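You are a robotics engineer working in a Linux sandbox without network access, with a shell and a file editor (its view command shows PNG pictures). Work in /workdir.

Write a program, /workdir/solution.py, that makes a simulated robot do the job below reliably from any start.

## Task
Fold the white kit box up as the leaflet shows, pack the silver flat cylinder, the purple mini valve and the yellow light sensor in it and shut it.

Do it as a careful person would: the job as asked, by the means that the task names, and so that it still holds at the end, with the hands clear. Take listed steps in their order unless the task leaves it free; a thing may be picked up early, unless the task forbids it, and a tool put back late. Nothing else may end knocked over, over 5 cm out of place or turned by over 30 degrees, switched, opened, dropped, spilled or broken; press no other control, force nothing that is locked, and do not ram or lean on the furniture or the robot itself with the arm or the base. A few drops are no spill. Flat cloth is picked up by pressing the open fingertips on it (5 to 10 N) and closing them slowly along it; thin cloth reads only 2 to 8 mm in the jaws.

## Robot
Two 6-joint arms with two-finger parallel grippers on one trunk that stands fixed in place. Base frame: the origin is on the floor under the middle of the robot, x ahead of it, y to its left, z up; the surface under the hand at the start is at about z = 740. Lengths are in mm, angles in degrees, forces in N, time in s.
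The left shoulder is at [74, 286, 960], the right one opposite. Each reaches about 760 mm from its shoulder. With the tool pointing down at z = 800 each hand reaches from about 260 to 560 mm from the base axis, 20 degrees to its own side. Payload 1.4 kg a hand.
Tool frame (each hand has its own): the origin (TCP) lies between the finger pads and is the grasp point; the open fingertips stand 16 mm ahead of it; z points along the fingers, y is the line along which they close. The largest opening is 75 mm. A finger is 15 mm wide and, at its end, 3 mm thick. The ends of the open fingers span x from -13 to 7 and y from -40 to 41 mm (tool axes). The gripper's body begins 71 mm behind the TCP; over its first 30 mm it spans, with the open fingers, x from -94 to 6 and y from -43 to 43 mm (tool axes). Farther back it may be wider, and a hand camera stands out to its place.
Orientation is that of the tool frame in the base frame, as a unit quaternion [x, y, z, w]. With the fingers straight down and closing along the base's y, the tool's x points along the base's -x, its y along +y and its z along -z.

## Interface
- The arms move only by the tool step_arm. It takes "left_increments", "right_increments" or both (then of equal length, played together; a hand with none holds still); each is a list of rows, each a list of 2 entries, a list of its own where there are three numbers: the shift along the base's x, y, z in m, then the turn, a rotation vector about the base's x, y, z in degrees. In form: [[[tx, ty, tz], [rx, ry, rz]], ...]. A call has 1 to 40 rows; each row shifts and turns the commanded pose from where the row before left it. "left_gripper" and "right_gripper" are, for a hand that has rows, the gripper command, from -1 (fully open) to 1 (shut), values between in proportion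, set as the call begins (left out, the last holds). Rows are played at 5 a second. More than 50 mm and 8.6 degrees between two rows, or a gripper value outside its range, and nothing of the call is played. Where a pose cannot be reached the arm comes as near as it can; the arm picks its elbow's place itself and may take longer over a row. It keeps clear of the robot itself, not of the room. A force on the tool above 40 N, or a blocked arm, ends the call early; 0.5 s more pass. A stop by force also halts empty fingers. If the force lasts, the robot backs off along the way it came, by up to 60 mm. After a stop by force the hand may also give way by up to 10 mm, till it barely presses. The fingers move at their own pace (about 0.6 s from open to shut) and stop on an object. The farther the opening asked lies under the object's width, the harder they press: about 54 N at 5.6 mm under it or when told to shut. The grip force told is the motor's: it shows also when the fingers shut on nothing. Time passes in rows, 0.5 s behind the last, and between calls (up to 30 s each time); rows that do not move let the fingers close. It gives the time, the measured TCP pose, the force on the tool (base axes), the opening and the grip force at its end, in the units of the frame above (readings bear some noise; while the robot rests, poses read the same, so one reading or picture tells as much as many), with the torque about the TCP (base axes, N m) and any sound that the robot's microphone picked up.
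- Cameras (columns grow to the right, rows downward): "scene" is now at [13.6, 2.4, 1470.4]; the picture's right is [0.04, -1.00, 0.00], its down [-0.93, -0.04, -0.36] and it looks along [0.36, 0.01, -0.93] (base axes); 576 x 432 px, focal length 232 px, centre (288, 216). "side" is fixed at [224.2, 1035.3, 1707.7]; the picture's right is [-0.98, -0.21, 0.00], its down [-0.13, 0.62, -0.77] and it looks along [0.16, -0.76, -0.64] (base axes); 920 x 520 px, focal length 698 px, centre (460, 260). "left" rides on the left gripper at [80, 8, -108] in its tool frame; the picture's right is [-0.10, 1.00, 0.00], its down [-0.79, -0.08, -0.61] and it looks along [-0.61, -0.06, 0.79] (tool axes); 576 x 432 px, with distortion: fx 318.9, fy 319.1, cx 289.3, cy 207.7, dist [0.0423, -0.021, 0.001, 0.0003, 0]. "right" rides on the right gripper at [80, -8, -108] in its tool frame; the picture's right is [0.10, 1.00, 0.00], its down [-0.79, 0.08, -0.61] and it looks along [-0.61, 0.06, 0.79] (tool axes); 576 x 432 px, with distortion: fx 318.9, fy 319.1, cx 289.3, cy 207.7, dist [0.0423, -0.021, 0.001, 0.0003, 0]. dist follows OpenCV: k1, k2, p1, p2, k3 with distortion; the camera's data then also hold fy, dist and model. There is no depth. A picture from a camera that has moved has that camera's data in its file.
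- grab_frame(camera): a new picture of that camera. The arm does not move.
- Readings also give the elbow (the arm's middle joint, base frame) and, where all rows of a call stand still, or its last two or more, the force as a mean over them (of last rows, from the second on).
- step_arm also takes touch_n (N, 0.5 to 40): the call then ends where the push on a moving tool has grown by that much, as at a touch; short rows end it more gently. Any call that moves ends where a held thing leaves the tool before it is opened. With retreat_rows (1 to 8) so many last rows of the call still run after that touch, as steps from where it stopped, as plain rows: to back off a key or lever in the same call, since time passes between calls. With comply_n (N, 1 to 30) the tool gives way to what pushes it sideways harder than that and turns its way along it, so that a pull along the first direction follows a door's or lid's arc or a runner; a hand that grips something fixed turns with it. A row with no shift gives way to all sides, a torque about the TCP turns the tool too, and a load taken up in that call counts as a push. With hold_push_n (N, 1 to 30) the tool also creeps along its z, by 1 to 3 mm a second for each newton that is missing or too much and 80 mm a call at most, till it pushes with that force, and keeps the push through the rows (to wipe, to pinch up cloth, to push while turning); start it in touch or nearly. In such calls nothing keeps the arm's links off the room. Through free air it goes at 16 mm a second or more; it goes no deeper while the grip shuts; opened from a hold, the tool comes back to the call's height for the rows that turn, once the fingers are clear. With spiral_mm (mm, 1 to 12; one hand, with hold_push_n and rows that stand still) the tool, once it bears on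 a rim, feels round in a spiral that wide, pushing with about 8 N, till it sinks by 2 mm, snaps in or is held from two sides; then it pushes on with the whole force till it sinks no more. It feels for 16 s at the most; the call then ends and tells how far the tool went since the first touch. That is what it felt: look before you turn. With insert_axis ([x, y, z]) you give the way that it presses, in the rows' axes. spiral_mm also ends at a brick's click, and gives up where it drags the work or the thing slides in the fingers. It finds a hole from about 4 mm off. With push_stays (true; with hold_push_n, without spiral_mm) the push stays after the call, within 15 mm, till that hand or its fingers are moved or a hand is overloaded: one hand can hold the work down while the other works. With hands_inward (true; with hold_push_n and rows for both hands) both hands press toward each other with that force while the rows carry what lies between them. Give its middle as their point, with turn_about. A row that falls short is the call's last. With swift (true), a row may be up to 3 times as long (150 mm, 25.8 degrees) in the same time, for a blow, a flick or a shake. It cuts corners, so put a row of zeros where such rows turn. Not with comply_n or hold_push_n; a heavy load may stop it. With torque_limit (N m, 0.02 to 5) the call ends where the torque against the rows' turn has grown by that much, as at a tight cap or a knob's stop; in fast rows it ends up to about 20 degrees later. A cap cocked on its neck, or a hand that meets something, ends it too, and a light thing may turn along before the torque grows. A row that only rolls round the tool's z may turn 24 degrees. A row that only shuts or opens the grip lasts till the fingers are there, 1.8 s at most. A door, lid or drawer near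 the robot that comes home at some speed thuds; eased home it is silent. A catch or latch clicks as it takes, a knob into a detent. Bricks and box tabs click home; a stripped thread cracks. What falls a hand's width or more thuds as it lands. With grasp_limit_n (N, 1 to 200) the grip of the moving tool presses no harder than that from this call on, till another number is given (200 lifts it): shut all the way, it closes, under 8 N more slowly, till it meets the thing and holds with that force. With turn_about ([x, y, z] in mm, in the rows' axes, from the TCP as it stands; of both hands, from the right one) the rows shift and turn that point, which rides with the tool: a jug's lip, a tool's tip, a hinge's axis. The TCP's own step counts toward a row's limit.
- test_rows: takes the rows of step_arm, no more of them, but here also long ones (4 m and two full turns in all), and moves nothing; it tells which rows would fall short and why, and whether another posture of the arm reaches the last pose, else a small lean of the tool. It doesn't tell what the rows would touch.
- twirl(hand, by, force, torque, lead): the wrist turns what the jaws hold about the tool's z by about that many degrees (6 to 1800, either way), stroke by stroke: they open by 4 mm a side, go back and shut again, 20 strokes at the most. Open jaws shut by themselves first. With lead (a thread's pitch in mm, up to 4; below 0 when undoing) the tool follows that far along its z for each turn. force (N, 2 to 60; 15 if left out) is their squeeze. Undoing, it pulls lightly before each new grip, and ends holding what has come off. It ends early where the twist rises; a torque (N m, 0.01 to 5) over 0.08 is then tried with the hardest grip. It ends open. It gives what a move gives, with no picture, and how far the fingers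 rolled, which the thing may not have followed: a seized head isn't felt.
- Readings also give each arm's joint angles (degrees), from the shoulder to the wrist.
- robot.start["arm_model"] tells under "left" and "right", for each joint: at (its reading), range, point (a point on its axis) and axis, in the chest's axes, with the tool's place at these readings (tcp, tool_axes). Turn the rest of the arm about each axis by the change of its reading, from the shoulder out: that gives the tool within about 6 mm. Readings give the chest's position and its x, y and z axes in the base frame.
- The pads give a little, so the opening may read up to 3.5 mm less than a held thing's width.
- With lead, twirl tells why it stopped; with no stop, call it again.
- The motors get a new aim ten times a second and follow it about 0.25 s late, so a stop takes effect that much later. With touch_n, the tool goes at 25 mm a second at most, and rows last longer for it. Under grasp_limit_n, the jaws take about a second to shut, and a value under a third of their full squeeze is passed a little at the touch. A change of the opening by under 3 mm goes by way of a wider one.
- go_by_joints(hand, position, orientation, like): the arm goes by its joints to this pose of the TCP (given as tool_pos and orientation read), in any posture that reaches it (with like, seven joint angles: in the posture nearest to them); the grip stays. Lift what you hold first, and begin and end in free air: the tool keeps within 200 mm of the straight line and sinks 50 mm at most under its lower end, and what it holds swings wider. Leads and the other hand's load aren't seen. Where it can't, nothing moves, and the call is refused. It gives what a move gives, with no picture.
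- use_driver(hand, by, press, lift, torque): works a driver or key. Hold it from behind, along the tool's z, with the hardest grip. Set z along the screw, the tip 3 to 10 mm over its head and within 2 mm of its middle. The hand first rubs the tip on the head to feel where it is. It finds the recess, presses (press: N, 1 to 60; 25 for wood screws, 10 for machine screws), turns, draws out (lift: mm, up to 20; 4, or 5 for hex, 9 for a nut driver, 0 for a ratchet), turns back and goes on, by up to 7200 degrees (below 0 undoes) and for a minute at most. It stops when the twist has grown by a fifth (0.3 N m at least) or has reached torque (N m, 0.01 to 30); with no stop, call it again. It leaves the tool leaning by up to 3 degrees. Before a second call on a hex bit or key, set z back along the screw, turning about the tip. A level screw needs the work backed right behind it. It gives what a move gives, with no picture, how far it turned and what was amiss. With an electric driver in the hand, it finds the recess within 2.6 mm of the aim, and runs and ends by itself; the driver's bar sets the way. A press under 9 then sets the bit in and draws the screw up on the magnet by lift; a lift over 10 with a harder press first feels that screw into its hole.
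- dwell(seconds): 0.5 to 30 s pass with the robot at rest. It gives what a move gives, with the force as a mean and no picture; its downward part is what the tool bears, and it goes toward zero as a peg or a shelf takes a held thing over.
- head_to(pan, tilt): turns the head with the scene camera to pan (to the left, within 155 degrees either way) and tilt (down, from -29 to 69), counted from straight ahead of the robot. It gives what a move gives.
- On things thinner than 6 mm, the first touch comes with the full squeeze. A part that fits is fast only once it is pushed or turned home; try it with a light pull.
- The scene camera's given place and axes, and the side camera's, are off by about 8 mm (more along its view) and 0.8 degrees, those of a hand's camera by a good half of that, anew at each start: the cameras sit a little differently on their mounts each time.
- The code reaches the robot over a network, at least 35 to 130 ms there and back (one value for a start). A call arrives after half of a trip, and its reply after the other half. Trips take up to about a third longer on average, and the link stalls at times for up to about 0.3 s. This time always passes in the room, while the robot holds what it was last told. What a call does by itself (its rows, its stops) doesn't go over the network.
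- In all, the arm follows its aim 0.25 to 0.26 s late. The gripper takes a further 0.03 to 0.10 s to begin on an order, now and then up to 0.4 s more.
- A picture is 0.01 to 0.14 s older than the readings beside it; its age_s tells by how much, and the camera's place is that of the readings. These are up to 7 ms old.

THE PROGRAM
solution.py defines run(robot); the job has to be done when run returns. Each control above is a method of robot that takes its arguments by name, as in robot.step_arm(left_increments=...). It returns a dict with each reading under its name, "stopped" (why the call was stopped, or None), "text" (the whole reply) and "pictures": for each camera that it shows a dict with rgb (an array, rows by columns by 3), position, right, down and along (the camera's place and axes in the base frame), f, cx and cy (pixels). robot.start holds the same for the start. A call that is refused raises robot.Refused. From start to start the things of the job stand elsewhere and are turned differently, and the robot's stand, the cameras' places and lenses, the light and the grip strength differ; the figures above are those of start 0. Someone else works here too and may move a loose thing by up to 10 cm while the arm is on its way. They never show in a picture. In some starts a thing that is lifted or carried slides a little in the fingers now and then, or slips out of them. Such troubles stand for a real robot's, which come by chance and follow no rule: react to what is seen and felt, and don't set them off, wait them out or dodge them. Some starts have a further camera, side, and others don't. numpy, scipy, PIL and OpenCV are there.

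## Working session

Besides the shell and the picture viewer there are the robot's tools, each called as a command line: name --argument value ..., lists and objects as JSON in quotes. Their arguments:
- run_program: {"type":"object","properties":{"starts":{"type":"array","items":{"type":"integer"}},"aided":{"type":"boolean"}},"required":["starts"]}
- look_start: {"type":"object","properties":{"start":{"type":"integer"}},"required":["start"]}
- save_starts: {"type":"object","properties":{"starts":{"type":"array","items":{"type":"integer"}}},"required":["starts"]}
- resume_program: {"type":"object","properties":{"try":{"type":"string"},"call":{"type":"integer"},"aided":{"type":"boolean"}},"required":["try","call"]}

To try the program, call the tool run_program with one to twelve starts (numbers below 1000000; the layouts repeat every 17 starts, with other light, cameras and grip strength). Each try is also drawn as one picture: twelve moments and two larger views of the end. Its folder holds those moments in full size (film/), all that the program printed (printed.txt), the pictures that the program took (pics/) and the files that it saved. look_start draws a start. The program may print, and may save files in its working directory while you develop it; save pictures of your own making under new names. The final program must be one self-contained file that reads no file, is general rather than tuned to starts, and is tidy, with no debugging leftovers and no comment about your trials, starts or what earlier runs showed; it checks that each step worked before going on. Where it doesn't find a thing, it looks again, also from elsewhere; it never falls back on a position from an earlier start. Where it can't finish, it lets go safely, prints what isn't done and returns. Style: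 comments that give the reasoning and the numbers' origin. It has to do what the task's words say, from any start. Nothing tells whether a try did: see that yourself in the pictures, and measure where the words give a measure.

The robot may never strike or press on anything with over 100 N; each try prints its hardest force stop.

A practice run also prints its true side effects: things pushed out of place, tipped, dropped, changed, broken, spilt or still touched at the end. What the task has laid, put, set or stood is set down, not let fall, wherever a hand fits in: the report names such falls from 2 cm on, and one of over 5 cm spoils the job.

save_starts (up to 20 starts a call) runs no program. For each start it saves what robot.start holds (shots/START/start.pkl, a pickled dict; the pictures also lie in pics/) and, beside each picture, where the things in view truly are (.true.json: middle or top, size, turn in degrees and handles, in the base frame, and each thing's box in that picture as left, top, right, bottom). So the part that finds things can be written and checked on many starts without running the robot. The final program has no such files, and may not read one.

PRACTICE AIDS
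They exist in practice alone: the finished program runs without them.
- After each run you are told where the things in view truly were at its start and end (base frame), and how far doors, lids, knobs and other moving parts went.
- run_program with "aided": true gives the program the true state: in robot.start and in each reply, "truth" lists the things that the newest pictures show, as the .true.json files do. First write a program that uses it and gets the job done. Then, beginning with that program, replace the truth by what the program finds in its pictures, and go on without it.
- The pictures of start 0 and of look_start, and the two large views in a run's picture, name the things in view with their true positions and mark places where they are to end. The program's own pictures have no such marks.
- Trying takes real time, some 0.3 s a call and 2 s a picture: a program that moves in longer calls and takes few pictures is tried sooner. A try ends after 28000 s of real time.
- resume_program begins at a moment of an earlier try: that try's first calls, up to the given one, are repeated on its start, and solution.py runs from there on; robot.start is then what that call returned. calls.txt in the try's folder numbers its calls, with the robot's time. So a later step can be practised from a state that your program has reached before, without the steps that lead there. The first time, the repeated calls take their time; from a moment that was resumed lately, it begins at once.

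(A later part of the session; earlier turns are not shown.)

```bash
cd /workdir && sed -n 305,415p src/7_fold.py
```

```text
            for gap, v, z, push in ((53, -94, 38, 5), (44, -85, 33, 5), (30, -85, 20, 9), (30, -85, 10, 7)):
                arm.use([1, -gap / 2, TIP])
                with self.giving_way():
                    rig.move('right', self.at([-10, v, z], DOWN, -push * UP), gap=gap, step=4,
                             wait=2, grasp_limit_n=200)
                if z < 35 and self.where('right')[2] > 44:
                    raise Setback('a finger has landed on the front wall')
            arm.use([1, -5, TIP])
            with self.giving_way():
                rig.pinch('right', self.at([-10, -85, 10], DOWN, -UP), 40, step=4)
            # Let go at once, the inner wall could spring past its slots.
            rig.open('right', 13)
            rig.open('right', 20, self.at([-10, -86, 12]))
            arm.use([1, 0, TIP])
        else:
            arm.use([1, 0, TIP])
            self.travel('right', self.at([-10, -78, 85]), 30)
        # The tabs now stand on their slots' rims. A light pinch lets the wall slide down into them.
        self.expect({'front': 90, 'top': 82, 'inner': 98})
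        grip = self.at([-10, -80, 24])
        for squeeze, push in ((9, 17), (9, 19), (16, 21), (9, 21)):
            with self.giving_way():
                rig.move('right', grip, gap=20)
                if self.where('right')[2] > 40:
                    raise Setback('a finger has landed on the front wall')
                rig.settle('right')
                # The double wall is 9 mm thick; if it reads more, the tabs stand short of the slots.
                if rig.pinch('right', grip, squeeze) > 12:
                    rig.pinch('right', grip, 40)
                    continue
                if arm.gap < 5:
                    break
                rig.move('right', self.at([-10, -80, 14], DOWN, -push * UP), step=4)
                rig.move('right', arm.tip())
            if rig.clicks >= 2:
                break
        rig.open('right', 24)
        self.rise('right', 100)
        return rig.clicks >= 2

    def on_front_wall(self, tipped=0):
        """The right hand's grip on the double wall, with the tray tipped about its front edge."""
        turn = rot_x(tipped)
        return self.at([-10, -83, 0] + turn @ [0, 5, 26], turn @ DOWN, -tipped / 7 * UP)

    def take_front_wall(self):
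        self.rig.arms['right'].use([1, 0, TIP])
        self.travel('right', self.at([-10, -78, 85]), 30)
        self.look('right')
        self.rig.move('right', self.on_front_wall())
        if self.rig.pinch('right', self.on_front_wall(), 25) < 5:
            raise Setback('the jaws missed the front wall')

    def leave_front_wall(self):
        self.rig.open('right', 30)
        self.rig.move('right', self.at([-10, -78, 85]))
        self.look('right')

    def shift_tray(self):
        """Slide the tray by its front wall to where the left hand reaches both of the lid's wings."""
        if self.lies_at(self.lid_place, 9):
            return True
        self.travel('left', self.at([0, 250, 130], rot_x(-45) @ DOWN), height=100)
        self.take_front_wall()
        self.box = Box(*self.lid_place, self.box.angle)
        self.rig.move('right', self.on_front_wall(), step=12, turn=3)
        self.rig.settle('right')
        self.leave_front_wall()
        return self.lies_at(self.lid_place, 9)

    def pin_for_lid(self):
        self.pin('right', 0, -17, tool(90, 37), 20)

    def look_at_lid(self, *guesses, camera='scene'):
        """The scene camera sees the whole lid, of which the working hand sees only the end."""
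        known = {name: self.box.angle[name] for name in LID}
        return self.look(camera, *[{**known, **guess} for guess in guesses or [{}]])

    def raise_lid(self):
        """Take the flap between the fingers and bring the back wall up square with the lid on it."""
        rig, arm = self.rig, self.rig.arms['left']
        flat = self.box.spot('flap', [0, 323.5, 0])[0][2] < TABLE + 45
        start = np.array([5, 4, 0] if flat else [self.box.angle[name] for name in LID])
        raised = np.maximum([20, 22, 0], start * [1, 1, 0])

        def bent(angles):
            return self.box.bent(dict(zip(LID, angles)))

        def under(angles, short=0, low=0):
            slant = self.box.R @ rot_x(-50) @ DOWN
            p = bent(angles).spot('flap', [25, 323.5, -1.5])[0] + 21 * slant[:, 2]
            return p - low * UP + short * self.box.R[:, 1], slant

        def held(*angles, short=0, taut=0):
            # A pull along the lid makes the back wall's crease give rather than the lid's.
            p, R = bent(angles).spot('flap', [25, 303.5 + short, 0])
            return p, R @ ASKEW, bent(angles).spot('lid', ZERO)[1] @ [0, 3 * taut, 2 * taut]

        # The open jaws take in an end that is up to 20 mm lower or higher than it was seen.
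        arm.use([1, 37.5, TIP])
        self.travel('left', under(start, 45, -10), 75, 60 + 3 * start[0])
        rig.move('left', under(start, 38, 8))
        rig.settle('left')
        if flat:
            # A flat end is lifted off the table by tipping the tray, and laid on the lower finger.
            self.take_front_wall()
            rig.move('right', self.on_front_wall(14), turn=3)
        rig.move('left', under(start, 0, 8), step=10)
        if flat:
            rig.move('right', self.on_front_wall(), turn=3)
            self.leave_front_wall()
```

```bash
cd /workdir && cat src/4_arm.py
```

```text
# ---------------------------------------------------------------------------------------------
# A soft arm: where it truly is, and what to command to get it somewhere with a given push
# ---------------------------------------------------------------------------------------------
# The figures were identified from the arms' readings and from their cameras' views of the blank.

STIFFNESS = np.array([80, 80, 80, 10, 10, 10.0])            # N m per radian of each joint's servo
FRICTION = np.array([0.25, 1.25, 0.75, 0.55, 0.55, 0.55])   # degrees by which it trails its command
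GIVE = np.array([0.06, 0.025, 0.045, 0.22, 0.23, 0.08])     # degrees per N m that readings miss
PLAY = np.array([0.155, -0.07, 0.19, 0.2, 0.21, 0.05])      # backlash, taken up by the load
SAG = rot_y(-0.78)                                          # lean of the whole arm on its mount
# What differs between starts: six joint zeros, the shoulder's place, and the camera's shift and
# turn on its mount. These are their expected sizes.
ERROR_SIZES = np.array([0.8, 0.4, 0.6, 3, 3, 3, 4, 4, 4, 6, 4, 7, 0.5, 0.5, 0.5])
FINGER_ENDS = np.array([[4.6, 38.7, TIP], [4.6, -38.7, TIP]])   # open fingers' corners, tool axes


def fractions(n, ease):
    """n equal steps; easing splits the last, since the arm overshoots a sudden stop."""
    return (np.r_[np.arange(1, n), n - 0.45, n - 0.15, n] if ease else np.arange(1, n + 1)) / n


class Arm:
    """Way points are (p, R) or (p, R, force) and refer to the working point, set with use()."""

    def __init__(self, hand, start):
        self.hand = hand
        self.point = np.array([0, 0, TIP])
        self.errors = np.zeros(len(ERROR_SIZES))
        self.sights, self.brightest, self.finger_pixels = [], 0, None
        self.q = self.command = self.joints(start)
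        self.read(start)
        self.let_rest()
        self.lens = View(start['pictures'][hand])
        axes = Rotation.from_quat(start[hand + '_orientation']).as_matrix()
        self.mount = np.array([80, 8 * SIDE[hand], -108.0]), axes.T @ self.lens.R

    def joints(self, reply):
        """Both the joint readings and the pose are rounded, so the mean of the two is better."""
        told = np.delete(np.array(reply[self.hand + '_joint angles'], float), 2)
        q = inverse(self.hand, np.array(reply[self.hand + '_tool_pos'], float),
                    Rotation.from_quat(reply[self.hand + '_orientation']).as_matrix())
        return told if q is None or abs(q - told).max() > 0.7 else (q + told) / 2

    def read(self, reply):
        """The push on the working point follows from how far the joints lag beyond friction."""
        q = self.joints(reply)
        slid = np.where(abs(q - self.q) > 0.25, np.sign(q - self.q), 0)
        trust = 1 / (FRICTION * np.where(slid == 0, 0.7, 0.4) + 0.05)
        lag = self.command - q - 0.8 * slid * FRICTION
        self.load = np.linalg.lstsq(self.lag_per_newton(q) * trust[:, None], lag * trust, rcond=None)[0]
        self.q, self.gap = q, reply[self.hand + '_finger_gap']

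    def let_rest(self):
        """Aim at where the arm is, without any push."""
        self.goal, self.way, self.trim = self.q, np.zeros(6), np.zeros(6)
        self.force = self.load = ZERO
        self.aim = self.tip()

    def use(self, point):
        p, R = self.aim
        self.aim, self.point = (p + R @ (point - self.point), R), np.array(point, float)

    def jacobian(self, q, point):
        _, R, J = forward(self.hand, q)
        return J[:3] + np.cross(J[3:].T, R @ point).T

    def lag_per_newton(self, q):
        return np.degrees(self.jacobian(q, self.point).T / 1000 / STIFFNESS[:, None])

    def bend(self, q, force):
        """What the joints give beyond their readings, under the arm's own weight and a push."""
        hand_weight = 14 * self.jacobian(q, [-40, -4 * SIDE[self.hand], -110])[2]
        torque = (hand_weight + self.jacobian(q, self.point).T @ force) / 1000
        forearm = 4 * sin(q[1] + q[2])
        torque[1:3] -= [5 * sin(q[1]) + forearm, forearm]
        return -GIVE * torque - PLAY * np.tanh(torque / 0.28)

    def bent_pose(self, bent, errors):
        p, R, _ = forward(self.hand, bent + errors[:6])
        base = shoulder(self.hand)
        return base + errors[6:9] + SAG @ (p - base), SAG @ R

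    def true_pose(self, q, force):
        return self.bent_pose(q + self.bend(q, force), self.errors)

    def camera(self, tcp, errors):
        p, R = tcp
        return p + R @ (self.mount[0] + errors[9:12]), R @ rotation(errors[12:]) @ self.mount[1]

    def tip(self):
        p, R = self.true_pose(self.q, self.load)
        return p + R @ self.point, R

    def readings(self, p, R, point):
        """The joint readings that, but for bending, put that point of the tool at this pose, and
        the degrees then left to the nearest joint limit."""
        base = shoulder(self.hand)
        tcp = base + SAG.T @ (p - R @ point - base - self.errors[6:9])
        q = inverse(self.hand, tcp, SAG.T @ R)
        if q is None:
            return None, -99.0
        q = q - self.errors[:6]
        return q, np.minimum(q - JOINT_RANGE[:, 0], JOINT_RANGE[:, 1] - q).min()

    def room(self, p, R):
        return self.readings(p, R, self.point)[1]

    def solve(self, p, R, force=ZERO):
        """The readings at which the working point truly has this pose."""
        q, room = self.readings(p, R, self.point)
        if room < -3:
            raise Setback(f'a pose is beyond the reach of the {self.hand} arm')
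        return q - self.bend(q, force)

    def lead(self, q, force):
        """The command for q: ahead by each joint's friction and by the lag that gives the push."""
        step = (q - self.goal) / 0.2
        self.trim = self.trim * np.clip(1 - abs(step) / 10, 0, 1)
        self.way = np.clip(self.way + step, -1, 1)
        self.goal, self.force = q, force
        command = q + self.way * FRICTION + self.trim + self.lag_per_newton(q) @ force
        return np.clip(command, *(JOINT_RANGE + [0.5, -0.5]).T)

    def nudge(self):
        """One more command for the joints that came to rest off their goal in free air."""
        miss = self.goal - self.q
        lever = np.maximum(length(self.jacobian(self.q, self.point).T), 120)
        off = np.radians(abs(miss)) * lever > 0.7
        again = off & (np.sign(miss) == np.sign(self.way)) & (abs(self.way) > 0.9)
        self.trim = np.where(again, self.trim + miss, np.where(off, 0, self.trim))
        self.way = np.where(off, np.sign(miss), self.way)
        return [self.lead(self.goal, self.force)]

    def line(self, way, step=25, turn=6):
        """Commands along straight lines, at most step mm, turn degrees and 4 N apart."""
        commands = []
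        for point in way:
            p, R, force = (*point, ZERO)[:3]
            (p0, R0), force0 = self.aim, self.force
            spin = rotation_vector(R @ R0.T)
            n = int(np.ceil(max(1, length(p - p0) / step, length(spin) / turn,
                                length(force - force0) / 4)))
            for t in fractions(n, point is way[-1] and length(p - p0) / n > 8):
                push = force0 + t * (force - force0)
                q = self.solve(p0 + t * (p - p0), rotation(t * spin) @ R0, push)
                commands.append(self.lead(q, push))
            self.aim = (p, R)
        return commands

    def swing(self, p, R):
        """Commands along a straight line in joint angles, which never leaves their ranges."""
        q0, q1 = self.goal, self.solve(p, R)
        n = int(np.ceil(max(1, (abs(q1 - q0) / [4, 4, 5, 7, 7, 7]).max())))
        self.aim = (p, R)
        return [self.lead(q0 + t * (q1 - q0), ZERO) for t in fractions(n, True)]

    def rows(self, commands):
        """The commands as rows of step_arm, within its 50 mm and 8.6 degrees."""
        rows, poses = [], [forward(self.hand, q) for q in (self.command, *commands)]
        for (p0, R0, _), (p1, R1, _) in zip(poses, poses[1:]):
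            shift, spin = p1 - p0, rotation_vector(R1 @ R0.T)
            n = int(np.ceil(max(1, length(shift) / 48, length(spin) / 8.4)))
            rows += [[(shift / n / 1000).tolist(), (spin / n).tolist()]] * n
        return rows

    def add_sight(self, view, fit, lie):
        """Keep where the camera stood over the blank; lie numbers the blank's resting places."""
        to_box = np.kron(np.eye(2), fit.box.R.T)
        # No sight is trusted to better than 0.5 mm and 0.12 degrees.
        covariance = to_box @ fit.covariance @ to_box.T + np.diag([0.5**2] * 3 + [0.12**2] * 3)
        self.sights.append((lie, self.q + self.bend(self.q, ZERO),
                            fit.box.R.T @ (view.p - fit.box.p), fit.box.R.T @ view.R,
                            np.linalg.inv(np.linalg.cholesky(covariance))))
        self.brightest = np.maximum(self.brightest, view.light)
        self.finger_pixels = np.array([self.find_finger(end) for end in FINGER_ENDS])

    def finger_mask(self):
        """The pixels that the open gripper takes up in its own camera's picture."""
        dark = np.uint8(self.brightest < 0.55 * np.percentile(self.brightest, 80))
        return cv2.dilate(dark, np.ones((7, 7), np.uint8)) > 0

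    def fingers_view(self, errors):
        self.lens.p, self.lens.R = self.camera((ZERO, np.eye(3)), errors)
        return self.lens

    def find_finger(self, end):
        """The pixel of a finger's end. Only the fingers are dark in every picture."""
        view = self.fingers_view(0 * self.errors)
        guess = view.project(end)
        along = guess - view.project(end * [1, 1.03, 0.4])
        along /= length(along)
        across = np.array([-along[1], along[0]])
        a, b = np.arange(-60, 45, 0.25), np.arange(-55, 55, 0.25)
        pixels = guess + a[:, None, None] * along + b[None, :, None] * across
        grey = map_coordinates(self.brightest, [pixels[..., 1], pixels[..., 0]], order=1)
        pieces = label(grey < (np.percentile(grey, 3) + np.median(grey)) / 2)[0]
        finger = pieces == np.bincount(pieces[0][pieces[0] > 0], minlength=1).argmax()
        last = np.nonzero(finger.sum(1) >= 12)[0][-1]
        return guess + a[last] * along + b[finger[last - 8]].mean() * across

    def misfit(self, errors, lies):
        """How badly these errors and places of the blank explain the sights, in expected sizes."""
        # The shoulder's x goes with the wrist pitch's zero, by 4 mm a degree.
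        terms = [(errors - 4 * errors[3] * np.eye(len(errors))[6]) / ERROR_SIZES]
        for lie, bent, p, R, weight in self.sights:
            box, tcp = Box(*lies[lie]), self.bent_pose(bent, errors)
            camera_p, camera_R = self.camera(tcp, errors)
            seen = p + R @ camera_R.T @ (tcp[0] - camera_p)
            terms.append(weight @ np.r_[box.R.T @ (tcp[0] - box.p) - seen,
                                        rotation_vector(box.R.T @ camera_R @ R.T)])
        if self.finger_pixels is not None:
            shown = self.fingers_view(errors).project(FINGER_ENDS)
            terms.append((shown - self.finger_pixels).ravel() / 0.4)
        return np.hstack(terms)

    def set_errors(self, errors):
        self.errors = errors
        p, R = self.true_pose(self.goal, self.force)
        self.aim = (p + R @ self.point, R)


# ---------------------------------------------------------------------------------------------
# The robot's controls
# ---------------------------------------------------------------------------------------------

class Mirror:
    """The robot as seen in a mirror at y = 0.

    Robot and blank are both symmetric, so a blank with its lid to the right is folded just as
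    one with its lid to the left, with the hands swapped.
    """
    PLACE, TURN = np.array([1, -1, 1]), np.array([-1, 1, -1, 1])

    def __init__(self, robot):
        self.robot, self.start = robot, self.reply(robot.start)

    @staticmethod
    def name(key):
        hand, bar, rest = key.partition('_')
        return OTHER.get(hand, hand) + bar + rest

    def reply(self, real):
        reply = {self.name(key): value for key, value in real.items()}
        for hand in SIDE:
            if hand + '_tool_pos' in reply:
                reply[hand + '_tool_pos'] = reply[hand + '_tool_pos'] * self.PLACE
                reply[hand + '_orientation'] = reply[hand + '_orientation'] * self.TURN
        reply['pictures'] = {self.name(camera): self.picture(picture)
                             for camera, picture in real.get('pictures', {}).items()}
        return reply

    def picture(self, real):
        return {**real, **{key: real[key] * self.PLACE for key in ('position', 'down', 'along')},
                'right': real['right'] * -self.PLACE, 'rgb': real['rgb'][:, ::-1],
                'cx': real['rgb'].shape[1] - 1 - real['cx'],
                'dist': real.get('dist', 0) * np.array([1, 1, 1, -1, 1])}

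    def step_arm(self, **arguments):
        for key in arguments:
            if key.endswith('_increments'):
                arguments[key] = (np.array(arguments[key]) * [self.PLACE, -self.PLACE]).tolist()
        return self.reply(self.robot.step_arm(**{self.name(k): v for k, v in arguments.items()}))

    def go_by_joints(self, hand, position, orientation, like):
        return self.reply(self.robot.go_by_joints(
            hand=OTHER[hand], position=(position * self.PLACE).tolist(),
            orientation=(orientation * self.TURN).tolist(), like=like))

    def grab_frame(self, camera):
        return self.reply(self.robot.grab_frame(camera=self.name(camera)))

    def dwell(self, seconds):
        return self.reply(self.robot.dwell(seconds=seconds))

    def head_to(self, pan, tilt):
        return self.reply(self.robot.head_to(pan=-pan, tilt=tilt))


class Rig:
    """Both arms and the cameras."""

    def __init__(self, robot):
        self.robot, self.refused = robot, robot.Refused
        self.arms = {hand: Arm(hand, robot.start) for hand in SIDE}
        self.clicks = 0
        self.adrift = set()     # hands whose commanded pose is only roughly known

    def mirror(self):
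        """Go on in the mirror. Joint angles count the same way on both arms."""
        self.robot, real = Mirror(self.robot), self.arms
        self.arms = {hand: Arm(hand, self.robot.start) for hand in SIDE}
        for hand, arm in self.arms.items():
            arm.q, arm.command = real[OTHER[hand]].q, real[OTHER[hand]].command
            arm.let_rest()

    def take(self, reply):
        for arm in self.arms.values():
            arm.read(reply)
        self.clicks += sum(line.count('click') for line in reply['text'].split('\n')
                           if line.startswith('heard'))

    def play(self, plans, gaps=None, wait=1, **options):
        """Send each hand's commands, then wait rows for the arm and the jaws to get there."""
        rows = {hand: self.arms[hand].rows(commands) for hand, commands in plans.items()}
        count = max(map(len, rows.values())) + wait
        for hand in rows:
            rows[hand] += [[[0, 0, 0], [0, 0, 0]]] * (count - len(rows[hand]))
        options.update({hand + '_gripper': 1 - gap / 37.5 for hand, gap in (gaps or {}).items()})
        for first in range(0, count, 40):
            try:
                reply = self.robot.step_arm(**{hand + '_increments': rows[hand][first:first + 40]
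                                               for hand in rows}, **options)
            except self.refused as refusal:
                raise Setback(str(refusal))
            for hand, commands in plans.items():
                self.arms[hand].command = commands[-1]
            self.take(reply)
            if reply['stopped'] or 'out of reach' in reply['text']:
                # After a stop the robot takes both measured poses for its commands.
                for hand in SIDE if reply['stopped'] else plans:
                    self.arms[hand].command = self.arms[hand].q
                    self.adrift.add(hand)
                reason = reply['stopped'] or 'an arm fell short of its pose'
                raise (Slip if 'left the tool' in reason else Setback)(reason)

    def anchor(self, hand):
        """Rows only add to the commanded pose; a move by the joints, in free air, sets it anew."""
        if hand in self.adrift:
            command = self.arms[hand].command
            p, R, _ = forward(hand, command)
            with suppress(self.refused):
                self.take(self.robot.go_by_joints(
                    hand=hand, position=p.tolist(), like=np.insert(command, 2, 0).tolist(),
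                    orientation=Rotation.from_matrix(R).as_quat().tolist()))
                self.adrift.remove(hand)

    def move(self, hand, *way, step=25, turn=6, gap=None, wait=1, **options):
        self.play({hand: self.arms[hand].line(way, step, turn)},
                  None if gap is None else {hand: gap}, wait, **options)

    def swing(self, hand, point, gap=None):
        self.play({hand: self.arms[hand].swing(*point[:2])}, None if gap is None else {hand: gap})

    def pinch(self, hand, point, squeeze, step=25):
        """Shut the jaws, which under a force limit takes them seven rows; returns the opening."""
        self.move(hand, point, step=step, gap=0, wait=7, grasp_limit_n=squeeze)
        return self.arms[hand].gap

    def open(self, hand, gap, point=None):
        self.move(hand, point or self.arms[hand].aim, gap=gap, wait=3)

    def settle(self, hand):
        """Bring the working point within 1.8 mm of its aim, in free air."""
        arm = self.arms[hand]
        for _ in range(3):
            if length(arm.tip()[0] - arm.aim[0]) > 1.8:
                self.play({hand: arm.nudge()})

    def insist(self, *hands, rounds=3):
        """Push harder, by the arms' 0.15 N a millimetre, while the work holds them back sideways.

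        Returns the push that was added for the first hand.
        """
        arms = {hand: self.arms[hand] for hand in hands}
        before = arms[hands[0]].force
        for _ in range(rounds):
            lags = {hand: (arm.aim[0] - arm.tip()[0]) * [1, 1, 0] for hand, arm in arms.items()}
            if max(map(length, lags.values())) < 4:
                break
            self.play({hand: arm.line([(*arm.aim, arm.force + np.clip(0.15 * lags[hand], -2, 2))])
                       for hand, arm in arms.items()})
        return arms[hands[0]].force - before

    def dwell(self, seconds):
        self.take(self.robot.dwell(seconds=seconds))

    def picture(self, camera):
        view = View(self.robot.grab_frame(camera=camera)['pictures'][camera])
        if camera in SIDE:
            arm = self.arms[camera]
            tcp = arm.true_pose(arm.q, arm.load)
            view.p, view.R = arm.camera(tcp, arm.errors)
            view.pivot = tcp[0]
        return view
```

```bash
cd /workdir && cat src/5_bench.py
```

```text
# ---------------------------------------------------------------------------------------------
# Getting about, looking and calibrating
# ---------------------------------------------------------------------------------------------

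# Out to the sides, the hands are clear of the work and of the scene camera's view of it.
PARK = {hand: (np.array([109, 576 * s, 970.0]), tool(80 * s)) for hand, s in SIDE.items()}
# The first head pose shows the whole table; the others are for what is not seen from there.
HEAD_POSES = ((0, 60), (25, 55), (-25, 55), (0, 45), (0, 69))
TABLE_MIDDLE = np.array([450.0, 0.0])


class Bench:
    """The rig with what it knows of the table and the box."""

    def __init__(self, robot):
        self.rig = Rig(robot)
        self.box = self.table = self.head = None
        self.scene_mount = (ZERO, np.eye(3))    # the scene camera's error, in its own axes
        self.lies, self.rough_lies = [], []     # the blank's places during calibration
        self.pins = {}                          # hand: where it presses the box down

    def at(self, point, R=DOWN, force=ZERO):
        return self.box.at(point, R, force)

    def where(self, hand):
        """The working point, in the box's axes."""
        return self.box.local(self.rig.arms[hand].tip()[0])

    def room(self, hand, p, R, gap=75):
        """How freely the hand stands with its fingertips at p: the least of the degrees left to
        its joints and half the millimetres to the table, the leaflet, the plate and the box."""
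        room = self.rig.arms[hand].readings(p, R, [0, 0, TIP])[1]
        if room < 0:
            return room
        points = hand_points(gap) @ R.T + p - TIP * R[:, 2]
        clear = min(self.table.clearance(points), points[:, 2].min() - TABLE + 8,
                    self.box.distance(points) + 8)
        return min(room, clear / 2)

    def overhead(self, hand, p, R, height):
        """The pose lifted to a height, and drawn toward the shoulder if it is out of reach there."""
        inward = rot_z(heading(shoulder(hand) - p))[:, 0]
        for share, back in product((1, 0.75, 0.5), range(0, 240, 20)):
            lifted = np.r_[p[:2], max(p[2], TABLE + share * height)] + back * inward
            if self.rig.arms[hand].room(lifted, R) > 4:
                return lifted, R
        return p, R

    def lift_off(self, hand, height):
        """Commands that take off any push and then go up."""
        arm = self.rig.arms[hand]
        self.pins.pop(hand, None)
        p, R = arm.aim
        if p[2] > TABLE + height - 2 and not arm.force.any():
            return []
        return arm.line([(p, R), self.overhead(hand, p, R, min(height, p[2] - TABLE + 40)),
                         self.overhead(hand, p, R, height)])

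    def rise(self, hand, height=90):
        commands = self.lift_off(hand, height)
        if commands:
            self.rig.play({hand: commands})

    def travel(self, hand, point, gap=None, height=90):
        """Go up to a safe height, swing across, and come down to the point."""
        arm = self.rig.arms[hand]
        self.rise(hand, height)
        self.rig.anchor(hand)
        above = self.overhead(hand, *point[:2], height)
        commands = arm.swing(*above)
        if length(above[0] - point[0]) > 1:
            commands += arm.line([point])
        self.rig.play({hand: commands}, None if gap is None else {hand: gap})

    def safe_height(self):
        """40 mm over the highest card."""
        top = max(outline[:, 2].max() for outline in self.box.outlines()) if self.box else TABLE
        return max(130, top - TABLE + 40)

    def park(self, *hands):
        for hand in hands or SIDE:
            arm = self.rig.arms[hand]
            arm.use([0, 0, TIP])
            if length(arm.aim[0] - PARK[hand][0]) > 40:
                self.travel(hand, PARK[hand], 75, self.safe_height())

    def pin(self, hand, u, v, R, push, z=0):
        """Hold the box down with the shut fingers, on card that lies z above the table."""
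        if self.pins.get(hand) == (u, v):
            return
        self.rise(hand)
        self.rig.arms[hand].use([2, 0, TIP])
        self.travel(hand, self.at([u, v, 90], R), 0)
        self.rig.move(hand, self.at([u, v, z + 14], R))
        self.rig.settle(hand)
        self.rig.move(hand, self.at([u, v, z + 2], R), self.at([u, v, z + 3], R, -push * UP), step=4)
        # Each millimetre that the card lies higher than thought adds about a newton.
        felt = self.where(hand)[2] - 1.5
        if abs(felt - z - 3) > 3:
            self.rig.move(hand, self.at([u, v, felt], R, -push * UP), step=4)
        self.pins[hand] = (u, v)

    def scene(self, head=HEAD_POSES[0]):
        if head != self.head:
            self.rig.robot.head_to(pan=head[0], tilt=head[1])
            self.rig.dwell(0.5)
            self.head = head
        view = self.rig.picture('scene')
        view.p, view.R = view.p + view.R @ self.scene_mount[0], view.R @ self.scene_mount[1]
        view.pivot = view.p if self.box is None else self.box.p
        return view

    def find_blank(self):
        """Find the flat blank anywhere on the table, and the table round it."""
        self.park()
        for head in HEAD_POSES:
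            view = self.scene(head)
            box = view.find_box(None, TABLE_MIDDLE, 400, range(0, 360, 4))
            if box:
                self.box, self.table = box, Table(view, box)
                return
        raise Setback('the blank is not in sight')

    def find_box(self):
        """Find the box again, bent as it was last seen, after it has been moved."""
        self.park()
        x, y, yaw = self.box.place
        for head, reach, turn in zip(HEAD_POSES, (150, 300, 300, 300, 300), (45, 180, 180, 180, 180)):
            box = self.scene(head).find_box(self.box.angle, np.array([x, y]), reach,
                                            yaw + np.arange(-turn, turn, 3))
            if box:
                self.box = box
                return
        raise Setback('the box is not in sight')

    def look(self, camera, *guesses):
        """Correct the box's place from a picture, and measure the hinges named in the guesses.

        A fit only finds edges near its start, so the guesses list angles to start from.
        """
        view = self.scene() if camera == 'scene' else self.rig.picture(camera)
        hinges = sorted({name for guess in guesses for name in guess})
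        starts = [dict(zip(guess, angles)) for guess in guesses or [{}]
                  for angles in product(*map(np.atleast_1d, guess.values()))]
        reaches = (5, 3, 2, 2) if camera == 'scene' else (14, 8, 5, 3)
        doubt = [6, 6, 1.5, 0.3, 0.3, 2] + [8] * len(hinges)
        fit = max((view.fit(self.box.bent(start), reaches, doubt, hinges) for start in starts),
                  key=lambda each: each.support)
        if len(fit.hits) < 40 or fit.share < 0.3:
            raise Setback('the box is not where it was')
        self.box = Box(*fit.box.place, fit.box.angle)
        return self.box.angle

    def first_sights(self, hand):
        """Poses from which the hand's camera sees the blank's middle, wherever it lies."""
        middle = self.at([0, 70 + 50 * SIDE[hand], 0])[0]
        toward = heading(middle - shoulder(hand))
        poses = []
        for turn, roll in ((0, 0), (-35, 0), (35, 0), (0, 60), (0, -60), (-18, 30), (18, -30)):
            # The fingers leave the camera's view free round this line of the tool.
            options = [(middle - R @ [-30, 0, 150], R)
                       for R in (tool(toward + turn, tilt, roll) for tilt in (8, 16, 24, 32, 40))]
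            poses += [pose for pose in options if self.room(hand, *pose) > 12][:1]
        return poses[:4]

    def working_sights(self, hand):
        """Poses round the blank with the wrist turned as it will be in the folding."""
        s = SIDE[hand]
        poses = [(self.box.p + [u, 70 + s * v, z], R) for u, v, z, R in (
            (-40, 150, 190, tool(-40 * s, 5)), (60, 160, 110, tool(-90 * s, 20)),
            (-110, 150, 100, tool(-90 * s, 20)), (-60, 230, 80, rot_x(-45 * s) @ DOWN),
            (60, 200, 70, rot_x(-35 * s) @ DOWN), (-60, 60, 90, rot_x(-20 * s) @ DOWN),
            (0, 40, 110, tool(-45 * s, 25, 60 * s)), (-40, 170, 70, tool(-30 * s, -5)))]
        return [pose for pose in poses if self.room(hand, *pose) > 4]

    def calibrate(self, poses):
        """Fit both arms' errors, the blank's place and the scene camera to sights of the blank."""
        self.lies.append(self.box.place)
        self.rough_lies.append(self.box.place)
        for hand in ('right', 'left'):
            arm, planned, good = self.rig.arms[hand], poses(hand), 0
            for pose in planned:
                # Each sight corrects the arm's model, and with it the reach.
                if arm.room(*pose) < 0:
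                    continue
                self.travel(hand, pose, 75, 70)
                view = self.rig.picture(hand)
                # Before its first sight the wrist may be 6 degrees off, too far for one fit.
                turns = [(0, 0)] + [(4, 0), (-4, 0), (0, 4), (0, -4)] * (good == 0)
                fit = max((view.fit(self.box.moved(np.r_[ZERO, turn, 0], view.pivot),
                                    (30, 20, 14, 10, 6, 4, 3), [20, 20, 20, 5, 5, 5]) for turn in turns),
                          key=lambda each: len(each.hits))
                if len(fit.hits) > 70 and fit.share > 0.55:
                    arm.add_sight(view, fit, len(self.lies) - 1)
                    self.adjust()
                    good += 1
            self.park(hand)
            if good < max(2, len(planned) / 2):
                raise Setback(f"the {hand} hand's camera does not make out the blank")
        view = self.scene()
        view.pivot = view.p
        fit = view.fit(self.box, (14, 9, 5, 3, 2), [8, 8, 12, 0.8, 0.8, 0.8])
        if fit.share < 0.6:
            raise Setback('the blank has moved')
        turn = self.box.R @ fit.box.R.T
        p, R = self.box.p + turn @ (view.p - fit.box.p), turn @ view.R
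        shift, axes = self.scene_mount
        self.scene_mount = (shift + axes @ view.R.T @ (p - view.p), axes @ view.R.T @ R)
        view.p, view.R = p, R
        self.table = Table(view, self.box)
        return True

    def adjust(self):
        arms, n = list(self.rig.arms.values()), len(ERROR_SIZES)

        def misfit(z):
            lies = z[2 * n:].reshape(-1, 3)
            # The scene camera puts the blank within about 12 mm and 1.5 degrees.
            return np.hstack([arm.misfit(errors, lies) for arm, errors in zip(arms, (z[:n], z[n:2 * n]))]
                             + [((lies - self.rough_lies) / [12, 12, 1.5]).ravel()])

        # The robust loss, which discounts a bad sight, only converges from near the answer.
        z = least_squares(misfit, np.hstack([arm.errors for arm in arms] + self.lies),
                          method='lm', ftol=1e-3).x
        z = least_squares(misfit, z, x_scale='jac', loss='soft_l1', f_scale=2, max_nfev=4).x
        for arm, errors in zip(arms, (z[:n], z[n:2 * n])):
            arm.set_errors(errors)
        self.lies = list(z[2 * n:].reshape(-1, 3))
        self.box = Box(*self.lies[-1])

    def slide_spots(self, path):
        """For each hand, where and how it can best press on the blank all along its path."""
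        def poses(hand, u, v, tilt, roll):
            spots = [box.at([u, v, CARD])[0] for box in (path[0], path[len(path) // 2], path[-1])]
            return [(p, tool(heading(p - shoulder(hand)), tilt, roll)) for p in spots]

        def rated(hand, along):
            for option in product((0, -55, 55), along, (12, 24, 36), (80, -80, 0)):
                way = poses(hand, *option)
                room = min(min(self.room(hand, p + 8 * UP, R, 0), self.rig.arms[hand].room(p + 60 * UP, R),
                               self.table.inside(*p[:2])[0] / 2, 12) for p, R in way)
                yield option, room, np.array([p + R @ WRIST for p, R in way])

        def merit(pair):
            # The wrists' housings meet when the wrists are about 150 mm apart. The table resists
            # a turn at the pressed panels' corners, so the fingers need a long lever between them.
            (left, left_room, left_wrist), (right, right_room, right_wrist) = pair
            apart = (length(left_wrist - right_wrist).min() - 165) / 3
            return min(left_room, right_room, apart, 7) + (left_room + right_room) / 10 + (
                left[1] - right[1] - left[2] - right[2]) / 60

        left, right = max(product(rated('left', (303, 250, 200, 160)),
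                                  rated('right', (-160, -105, -50))), key=merit)
        return {'left': left[0], 'right': right[0]}

    def slide(self, goal, within=7):
        """Slide the open blank to goal under both hands' shut fingers, which grip it better than
        the table does. Returns whether it lies there."""
        if self.lies_at(goal, within):
            return True
        start, arms = self.box.place, self.rig.arms
        way = np.r_[goal[:2] - start[:2], wrap(goal[2] - start[2])]
        count = int(length(way * [1, 1, 4]) / 15) + 3
        path = [Box(*(start + t * way)) for t in np.linspace(0, 1, count)]
        ways = {}
        for hand, (u, v, tilt, roll) in self.slide_spots(path).items():
            def axes(p):
                return tool(heading(p - shoulder(hand)), tilt, roll)

            self.pin(hand, u, v, self.box.R.T @ axes(self.at([u, v, 0])[0]), 8)
            spots = [box.at(self.where(hand) - UP)[0] for box in path]
            # The table drags with half the push, which would leave a soft arm 25 mm behind.
            ways[hand] = [(p, axes(p), 4 * (p - last) / max(length(p - last), 3) - 8 * UP)
                          for last, p in zip(spots, spots[1:])]
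        self.rig.play({hand: arms[hand].line(ways[hand], 15) for hand in SIDE})
        self.rig.insist(*SIDE, rounds=2)
        self.rig.play({hand: arm.line([(arm.tip()[0], arm.aim[1], -8 * UP)])
                       for hand, arm in arms.items()})
        self.box = Box(*goal, self.box.angle)
        for hand in SIDE:
            self.rise(hand)
        self.find_box()
        return self.lies_at(goal, within)

    def lies_at(self, goal, within):
        x, y, yaw = self.box.place - goal
        return abs(x) < within and abs(y) < 2 * within and abs(wrap(yaw)) < within / 3
```

```bash
cd /workdir && cat src/6_parts.py
```

```text
# ---------------------------------------------------------------------------------------------
# The three parts
# ---------------------------------------------------------------------------------------------

GRIP_HEIGHT = 4.5               # fingertips over the table in a grasp: just clear of any card
TILTS = (0, 10, -10, 20, -20, 30, -30, 38)  # leans about the closing axis, which keep the pads flat
SLOTS = (44, -44, 0)            # u of the parts in the box: each leaves a finger's room beside it


def hover(p, R):
    """The fingertips' place from which the hand's camera has a part at p well in view."""
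    return p + 55 * (UP - R[:, 2] * [1, 1, 0])


class Packer(Bench):
    """Finds, grasps and sets down the parts."""

    def __init__(self, robot):
        super().__init__(robot)
        self.work_place = self.lid_place = None
        self.slots = {}         # part: its slot in the box
        self.held = None        # hand, part, tilt, the place it came from and the opening
        self.fallen = set()     # parts that have slipped out of the jaws

    def in_tray(self, place, margin=0):
        u, v, _ = self.box.local(np.r_[place[:2], TABLE])
        return abs(u) < 90 - margin and abs(v + 0.5) < 77 - margin

    def on_table(self, x, y):
        return self.table.inside(x, y) > 5

    def off_box(self, x, y):
        u, v, _ = np.moveaxis(self.box.local(np.dstack([x, y, 0 * x])), 2, 0)
        return self.on_table(x, y) & ((abs(u) > 125) | (v < -115) | (v > 300))

    def seek(self, name, allowed, view=None):
        """A part's (x, y, yaw) from the first head pose that shows it; None if none does."""
        if view is None:
            self.park()
        for head in HEAD_POSES:
            if view is None or head != HEAD_POSES[0]:
                view = self.scene(head)
            place = view.find_part(name, TABLE_MIDDLE, 750, allowed, fallen=name in self.fallen)
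            if place is not None:
                return place
        return None

    def locate(self, name, view=None):
        """The box's edges can pass for the cylinder's stripes, so the bare table comes first."""
        for allowed in (self.off_box, self.on_table):
            place = self.seek(name, allowed, view)
            if place is not None:
                return place
        raise Setback(f'the {name} is not in sight')

    def spy(self, hand, name, near, reach):
        """The part's place as the hand's camera sees it."""
        place = self.rig.picture(hand).find_part(
            name, near[:2], reach, None, self.rig.arms[hand].finger_mask(), name in self.fallen)
        if place is None:
            raise Setback(f'the {name} is not where it was')
        return place

    def grips(self, hand, name, place, spare):
        """(room, tilt, R) of each way to have the fingers round a part, spare mm wider than it."""
        p, gap = np.r_[place[:2], TABLE + GRIP_HEIGHT + CARD * self.in_tray(place)], PARTS[name][1][1] + spare
        options = []
        for tilt, turn in product(TILTS, (0, 180)):
            R = tool(place[2] + turn, tilt)
            room = min(self.room(hand, at, R, gap) for at in (p, p + 25 * UP, hover(p, R)))
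            if room > 3:
                options.append((min(room, 10), tilt, R))
        return options

    def drops(self, hand, name):
        """(room, tilt, R, place) of each way to set a part into a free slot of the box."""
        free = [u for u in SLOTS if u not in [at for part, at in self.slots.items() if part != name]]
        places = [np.r_[self.at([u, v, 0])[0][:2], self.box.place[2] + 90]
                  for u in free for v in (0, 15 * SIDE[hand])]
        return [(*grip, place) for place in places for grip in self.grips(hand, name, place, 8)]

    def drag(self, hand, name, place):
        """Where no grasp fits, draw the part toward the middle of the arm's reach under the shut
        fingers, which grip it better than the table does."""
        top = np.r_[place[:2], TABLE + PARTS[name][1][2]]
        way = rot_z(heading([400, 400 * SIDE[hand]] - place[:2]))[:, 0]
        toward = heading(top - shoulder(hand))
        R = max((tool(toward + turn, tilt) for tilt in (20, 30, 38, 0, -20, -35)
                 for turn in (0, 45, -45, 90, -90)),
                key=lambda R: min(self.room(hand, top, R, 0), self.room(hand, top + 70 * way, R, 0),
                                  self.room(hand, hover(top, R), R), 10))
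        self.travel(hand, (hover(top, R), R), 75, self.safe_height())
        top[:2] = self.spy(hand, name, place, 110)[:2]
        if length(top[:2] - place[:2]) > 25:
            return
        self.rig.move(hand, (top + 15 * UP, R), gap=0, wait=3)
        self.rig.settle(hand)
        self.rig.move(hand, (top, R), (top, R, -5 * UP), step=4)
        self.rig.move(hand, (top + 70 * way, R, 2 * way - 5 * UP), step=10)
        self.rig.move(hand, (self.rig.arms[hand].tip()[0], R))
        self.rise(hand)

    def pick(self, hand, name, place, merit):
        """Grasp the part, in the way that merit(room, tilt) likes best. It is looked at again from
        each new pose over it, since someone may have moved it."""
        arm, width = self.rig.arms[hand], PARTS[name][1][1]
        arm.use([0, 0, TIP])
        steady = False
        for looks in range(5):
            spare = 12 if self.in_tray(place) else 24
            options = self.grips(hand, name, place, spare)
            if not options:
                self.drag(hand, name, place)
                return False
            _, tilt, R = max(options, key=lambda option: merit(*option[:2])
                             + np.trace(option[2].T @ arm.aim[1]) * (looks > 0))
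            p = np.r_[place[:2], TABLE + CARD * self.in_tray(place)]
            turn = length(rotation_vector(R.T @ arm.aim[1]))
            if steady and turn < 22:
                break
            height = 55 if looks and turn < 45 and not self.in_tray(place) else self.safe_height()
            self.travel(hand, (hover(p, R), R), 75, height)
            seen = self.spy(hand, name, place, 110)
            steady = length(seen[:2] - place[:2]) < 15 and abs(wrap(seen[2] - place[2], 180)) < 12
            place = seen
        else:
            raise Setback(f'the {name} does not show a steady place')
        self.rig.move(hand, (p + 32 * UP, R), gap=width + spare)
        self.rig.settle(hand)
        self.rig.move(hand, (p, R), (p, R, -3 * UP), step=6)
        floor = arm.tip()[0][2]
        if floor > p[2] + 10:
            raise Setback(f'a finger has landed on the {name}')
        grip = np.r_[p[:2], floor + GRIP_HEIGHT]
        self.rig.move(hand, (grip, R))
        gap = self.rig.pinch(hand, (grip, R), 45)
        if gap < 12:
            raise Setback(f'the jaws missed the {name}')
        self.held = (hand, name, tilt, (grip, R), gap)
        self.rig.move(hand, (grip + 20 * UP, R), step=8)
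        return True

    def put(self, p, R, height):
        """Carry the held part at that height and set it down, the fingertips ending at p."""
        hand, name, _, _, gap = self.held
        arm = self.rig.arms[hand]
        self.travel(hand, (p + 50 * UP, R), height=height)
        self.rig.move(hand, (p + 28 * UP, R))
        self.rig.settle(hand)
        if arm.gap < 12:
            raise Setback(f'the {name} has slipped out')
        # The push brings it flat on the floor even if it has slid or swung in the fingers.
        self.rig.move(hand, (p, R), (p, R, -3 * UP), step=6)
        self.held = None
        self.rig.open(hand, gap + 10, (np.r_[p[:2], max(p[2], arm.tip()[0][2])], R))
        self.rig.move(hand, self.overhead(hand, p, R, 30), self.overhead(hand, p, R, 60), step=15)

    def in_the_way(self, place, margin=0):
        """Whether a part there would be met by the blank as it slides, or by the low hands."""
        p = np.r_[place[:2], TABLE]
        for where, (wide, front, back) in ((self.work_place, (175, -235, 345)),
                                           (self.lid_place, (125, -130, 430))):
            u, v, _ = Box(*where).local(p)
            if np.hypot(max(abs(u) - wide, 0), max(front - v, v - back, 0)) < 40 + margin:
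                return True
        way = self.work_place - self.box.place
        return any(Box(*(self.box.place + t * way), self.box.angle).distance(p[None]) < 38 + 25 * t + margin
                   for t in np.linspace(0.1, 1, 10) if not self.tray_done())

    def tray_done(self):
        return self.box.angle['inner'] > 80

    def set_aside(self, name, place, others):
        """Move a part to the nearest bare place that is out of the way and easy to reach."""
        hand = self.nearer_hand(place)
        if not self.pick(hand, name, place, lambda room, tilt: room - abs(tilt) / 5):
            return
        tilt, origin = self.held[2], self.held[3][0]
        spots = [np.array([x, y * SIDE[hand]]) for x in range(200, 540, 20) for y in range(260, 640, 20)]
        spots = [spot for spot in spots if 250 < length(spot - shoulder(hand)[:2]) < 420
                 and self.table.inside(*spot)[0] > 45 and not self.in_the_way(spot, 15)
                 and all(length(spot - other[:2]) > 90 for other in others)
                 and length(spot - origin[:2]) > 30]
        spots.sort(key=lambda spot: length(spot - origin[:2]))
        # It is laid along the arm's reach, if possible where it can be grasped at the box's leans.
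        for leans, spot in product(({10, 20}, set()), spots):
            toward = heading(spot - shoulder(hand)[:2])
            p, R = np.r_[spot, TABLE + GRIP_HEIGHT], tool(toward, tilt)
            if (min(self.room(hand, p + z * UP, R) for z in (0, 55)) > 6
                    and leans <= {grip[1] for grip in self.grips(hand, name, np.r_[spot, toward], 24)}):
                by_lid = self.tray_done() and self.box.distance(np.linspace(origin, p, 8) + 70 * UP) < 130
                return self.put(p, R, self.safe_height() if by_lid else 50)
        raise Setback(f'there is no free place for the {name}')

    @staticmethod
    def nearer_hand(place):
        return 'left' if place[1] > 0 else 'right'

    def clear_the_way(self):
        """Set one part aside that lies in the way. Returns whether there was none."""
        self.park()
        view = self.scene()
        places = {name: self.locate(name, view) for name in PARTS}
        for name, place in places.items():
            if self.in_the_way(place):
                self.set_aside(name, place, [p for other, p in places.items() if other != name])
                return False
        return True

    def pack(self, name):
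        """Returns whether the part is seen to lie in the box."""
        if name in self.slots:
            # The jaws held it until it stood on the floor, but the walls or the shade hide it.
            if self.seek(name, self.off_box) is None:
                return True
            del self.slots[name]
        place = self.locate(name)
        if self.in_tray(place, 18):
            return self.note_slot(name, place)
        hand = self.nearer_hand(place)
        drops = self.drops(hand, name)

        def suits(drop, tilt):
            # The left hand reaches the far slot worst, so the right hand fills that one first.
            far = self.box.local(np.r_[drop[3][:2], TABLE])[0] * (hand == 'right')
            return drop[0] - abs(drop[1] - tilt) / 3 + far / 20

        def best(tilt):
            # Set down within 12 degrees of its lean in the grasp, a part lies flat to 7 mm.
            near = [drop for drop in drops if abs(drop[1] - tilt) <= 12]
            return max(near, key=lambda drop: suits(drop, tilt), default=None)

        def merit(room, tilt):
            return -99 if best(tilt) is None else room + suits(best(tilt), tilt) - abs(tilt) / 10

        if max((merit(*grip[:2]) for grip in self.grips(hand, name, place, 24)), default=0) < -90:
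            self.set_aside(name, place, [self.locate(other) for other in PARTS
                                         if other != name and other not in self.slots])
            return False
        if not self.pick(hand, name, place, merit):
            return False
        if best(self.held[2]) is None:
            raise Setback(f'the {name} is held at a lean that does not suit the box')
        _, _, R, slot = best(self.held[2])
        # The right hand comes in over the front wall, the left one over the raised lid.
        self.put(np.r_[slot[:2], TABLE + CARD + GRIP_HEIGHT], R,
                 90 if hand == 'right' else self.safe_height())
        self.note_slot(name, slot)
        self.rig.move(hand, self.overhead(hand, *self.rig.arms[hand].aim, 85))
        self.rig.open(hand, 75)
        return self.in_tray(self.spy(hand, name, slot, 24), 18)

    def note_slot(self, name, place):
        across = self.box.local(np.r_[place[:2], TABLE])[0]
        self.slots[name] = min(SLOTS, key=lambda u: abs(u - across))
        return True
```

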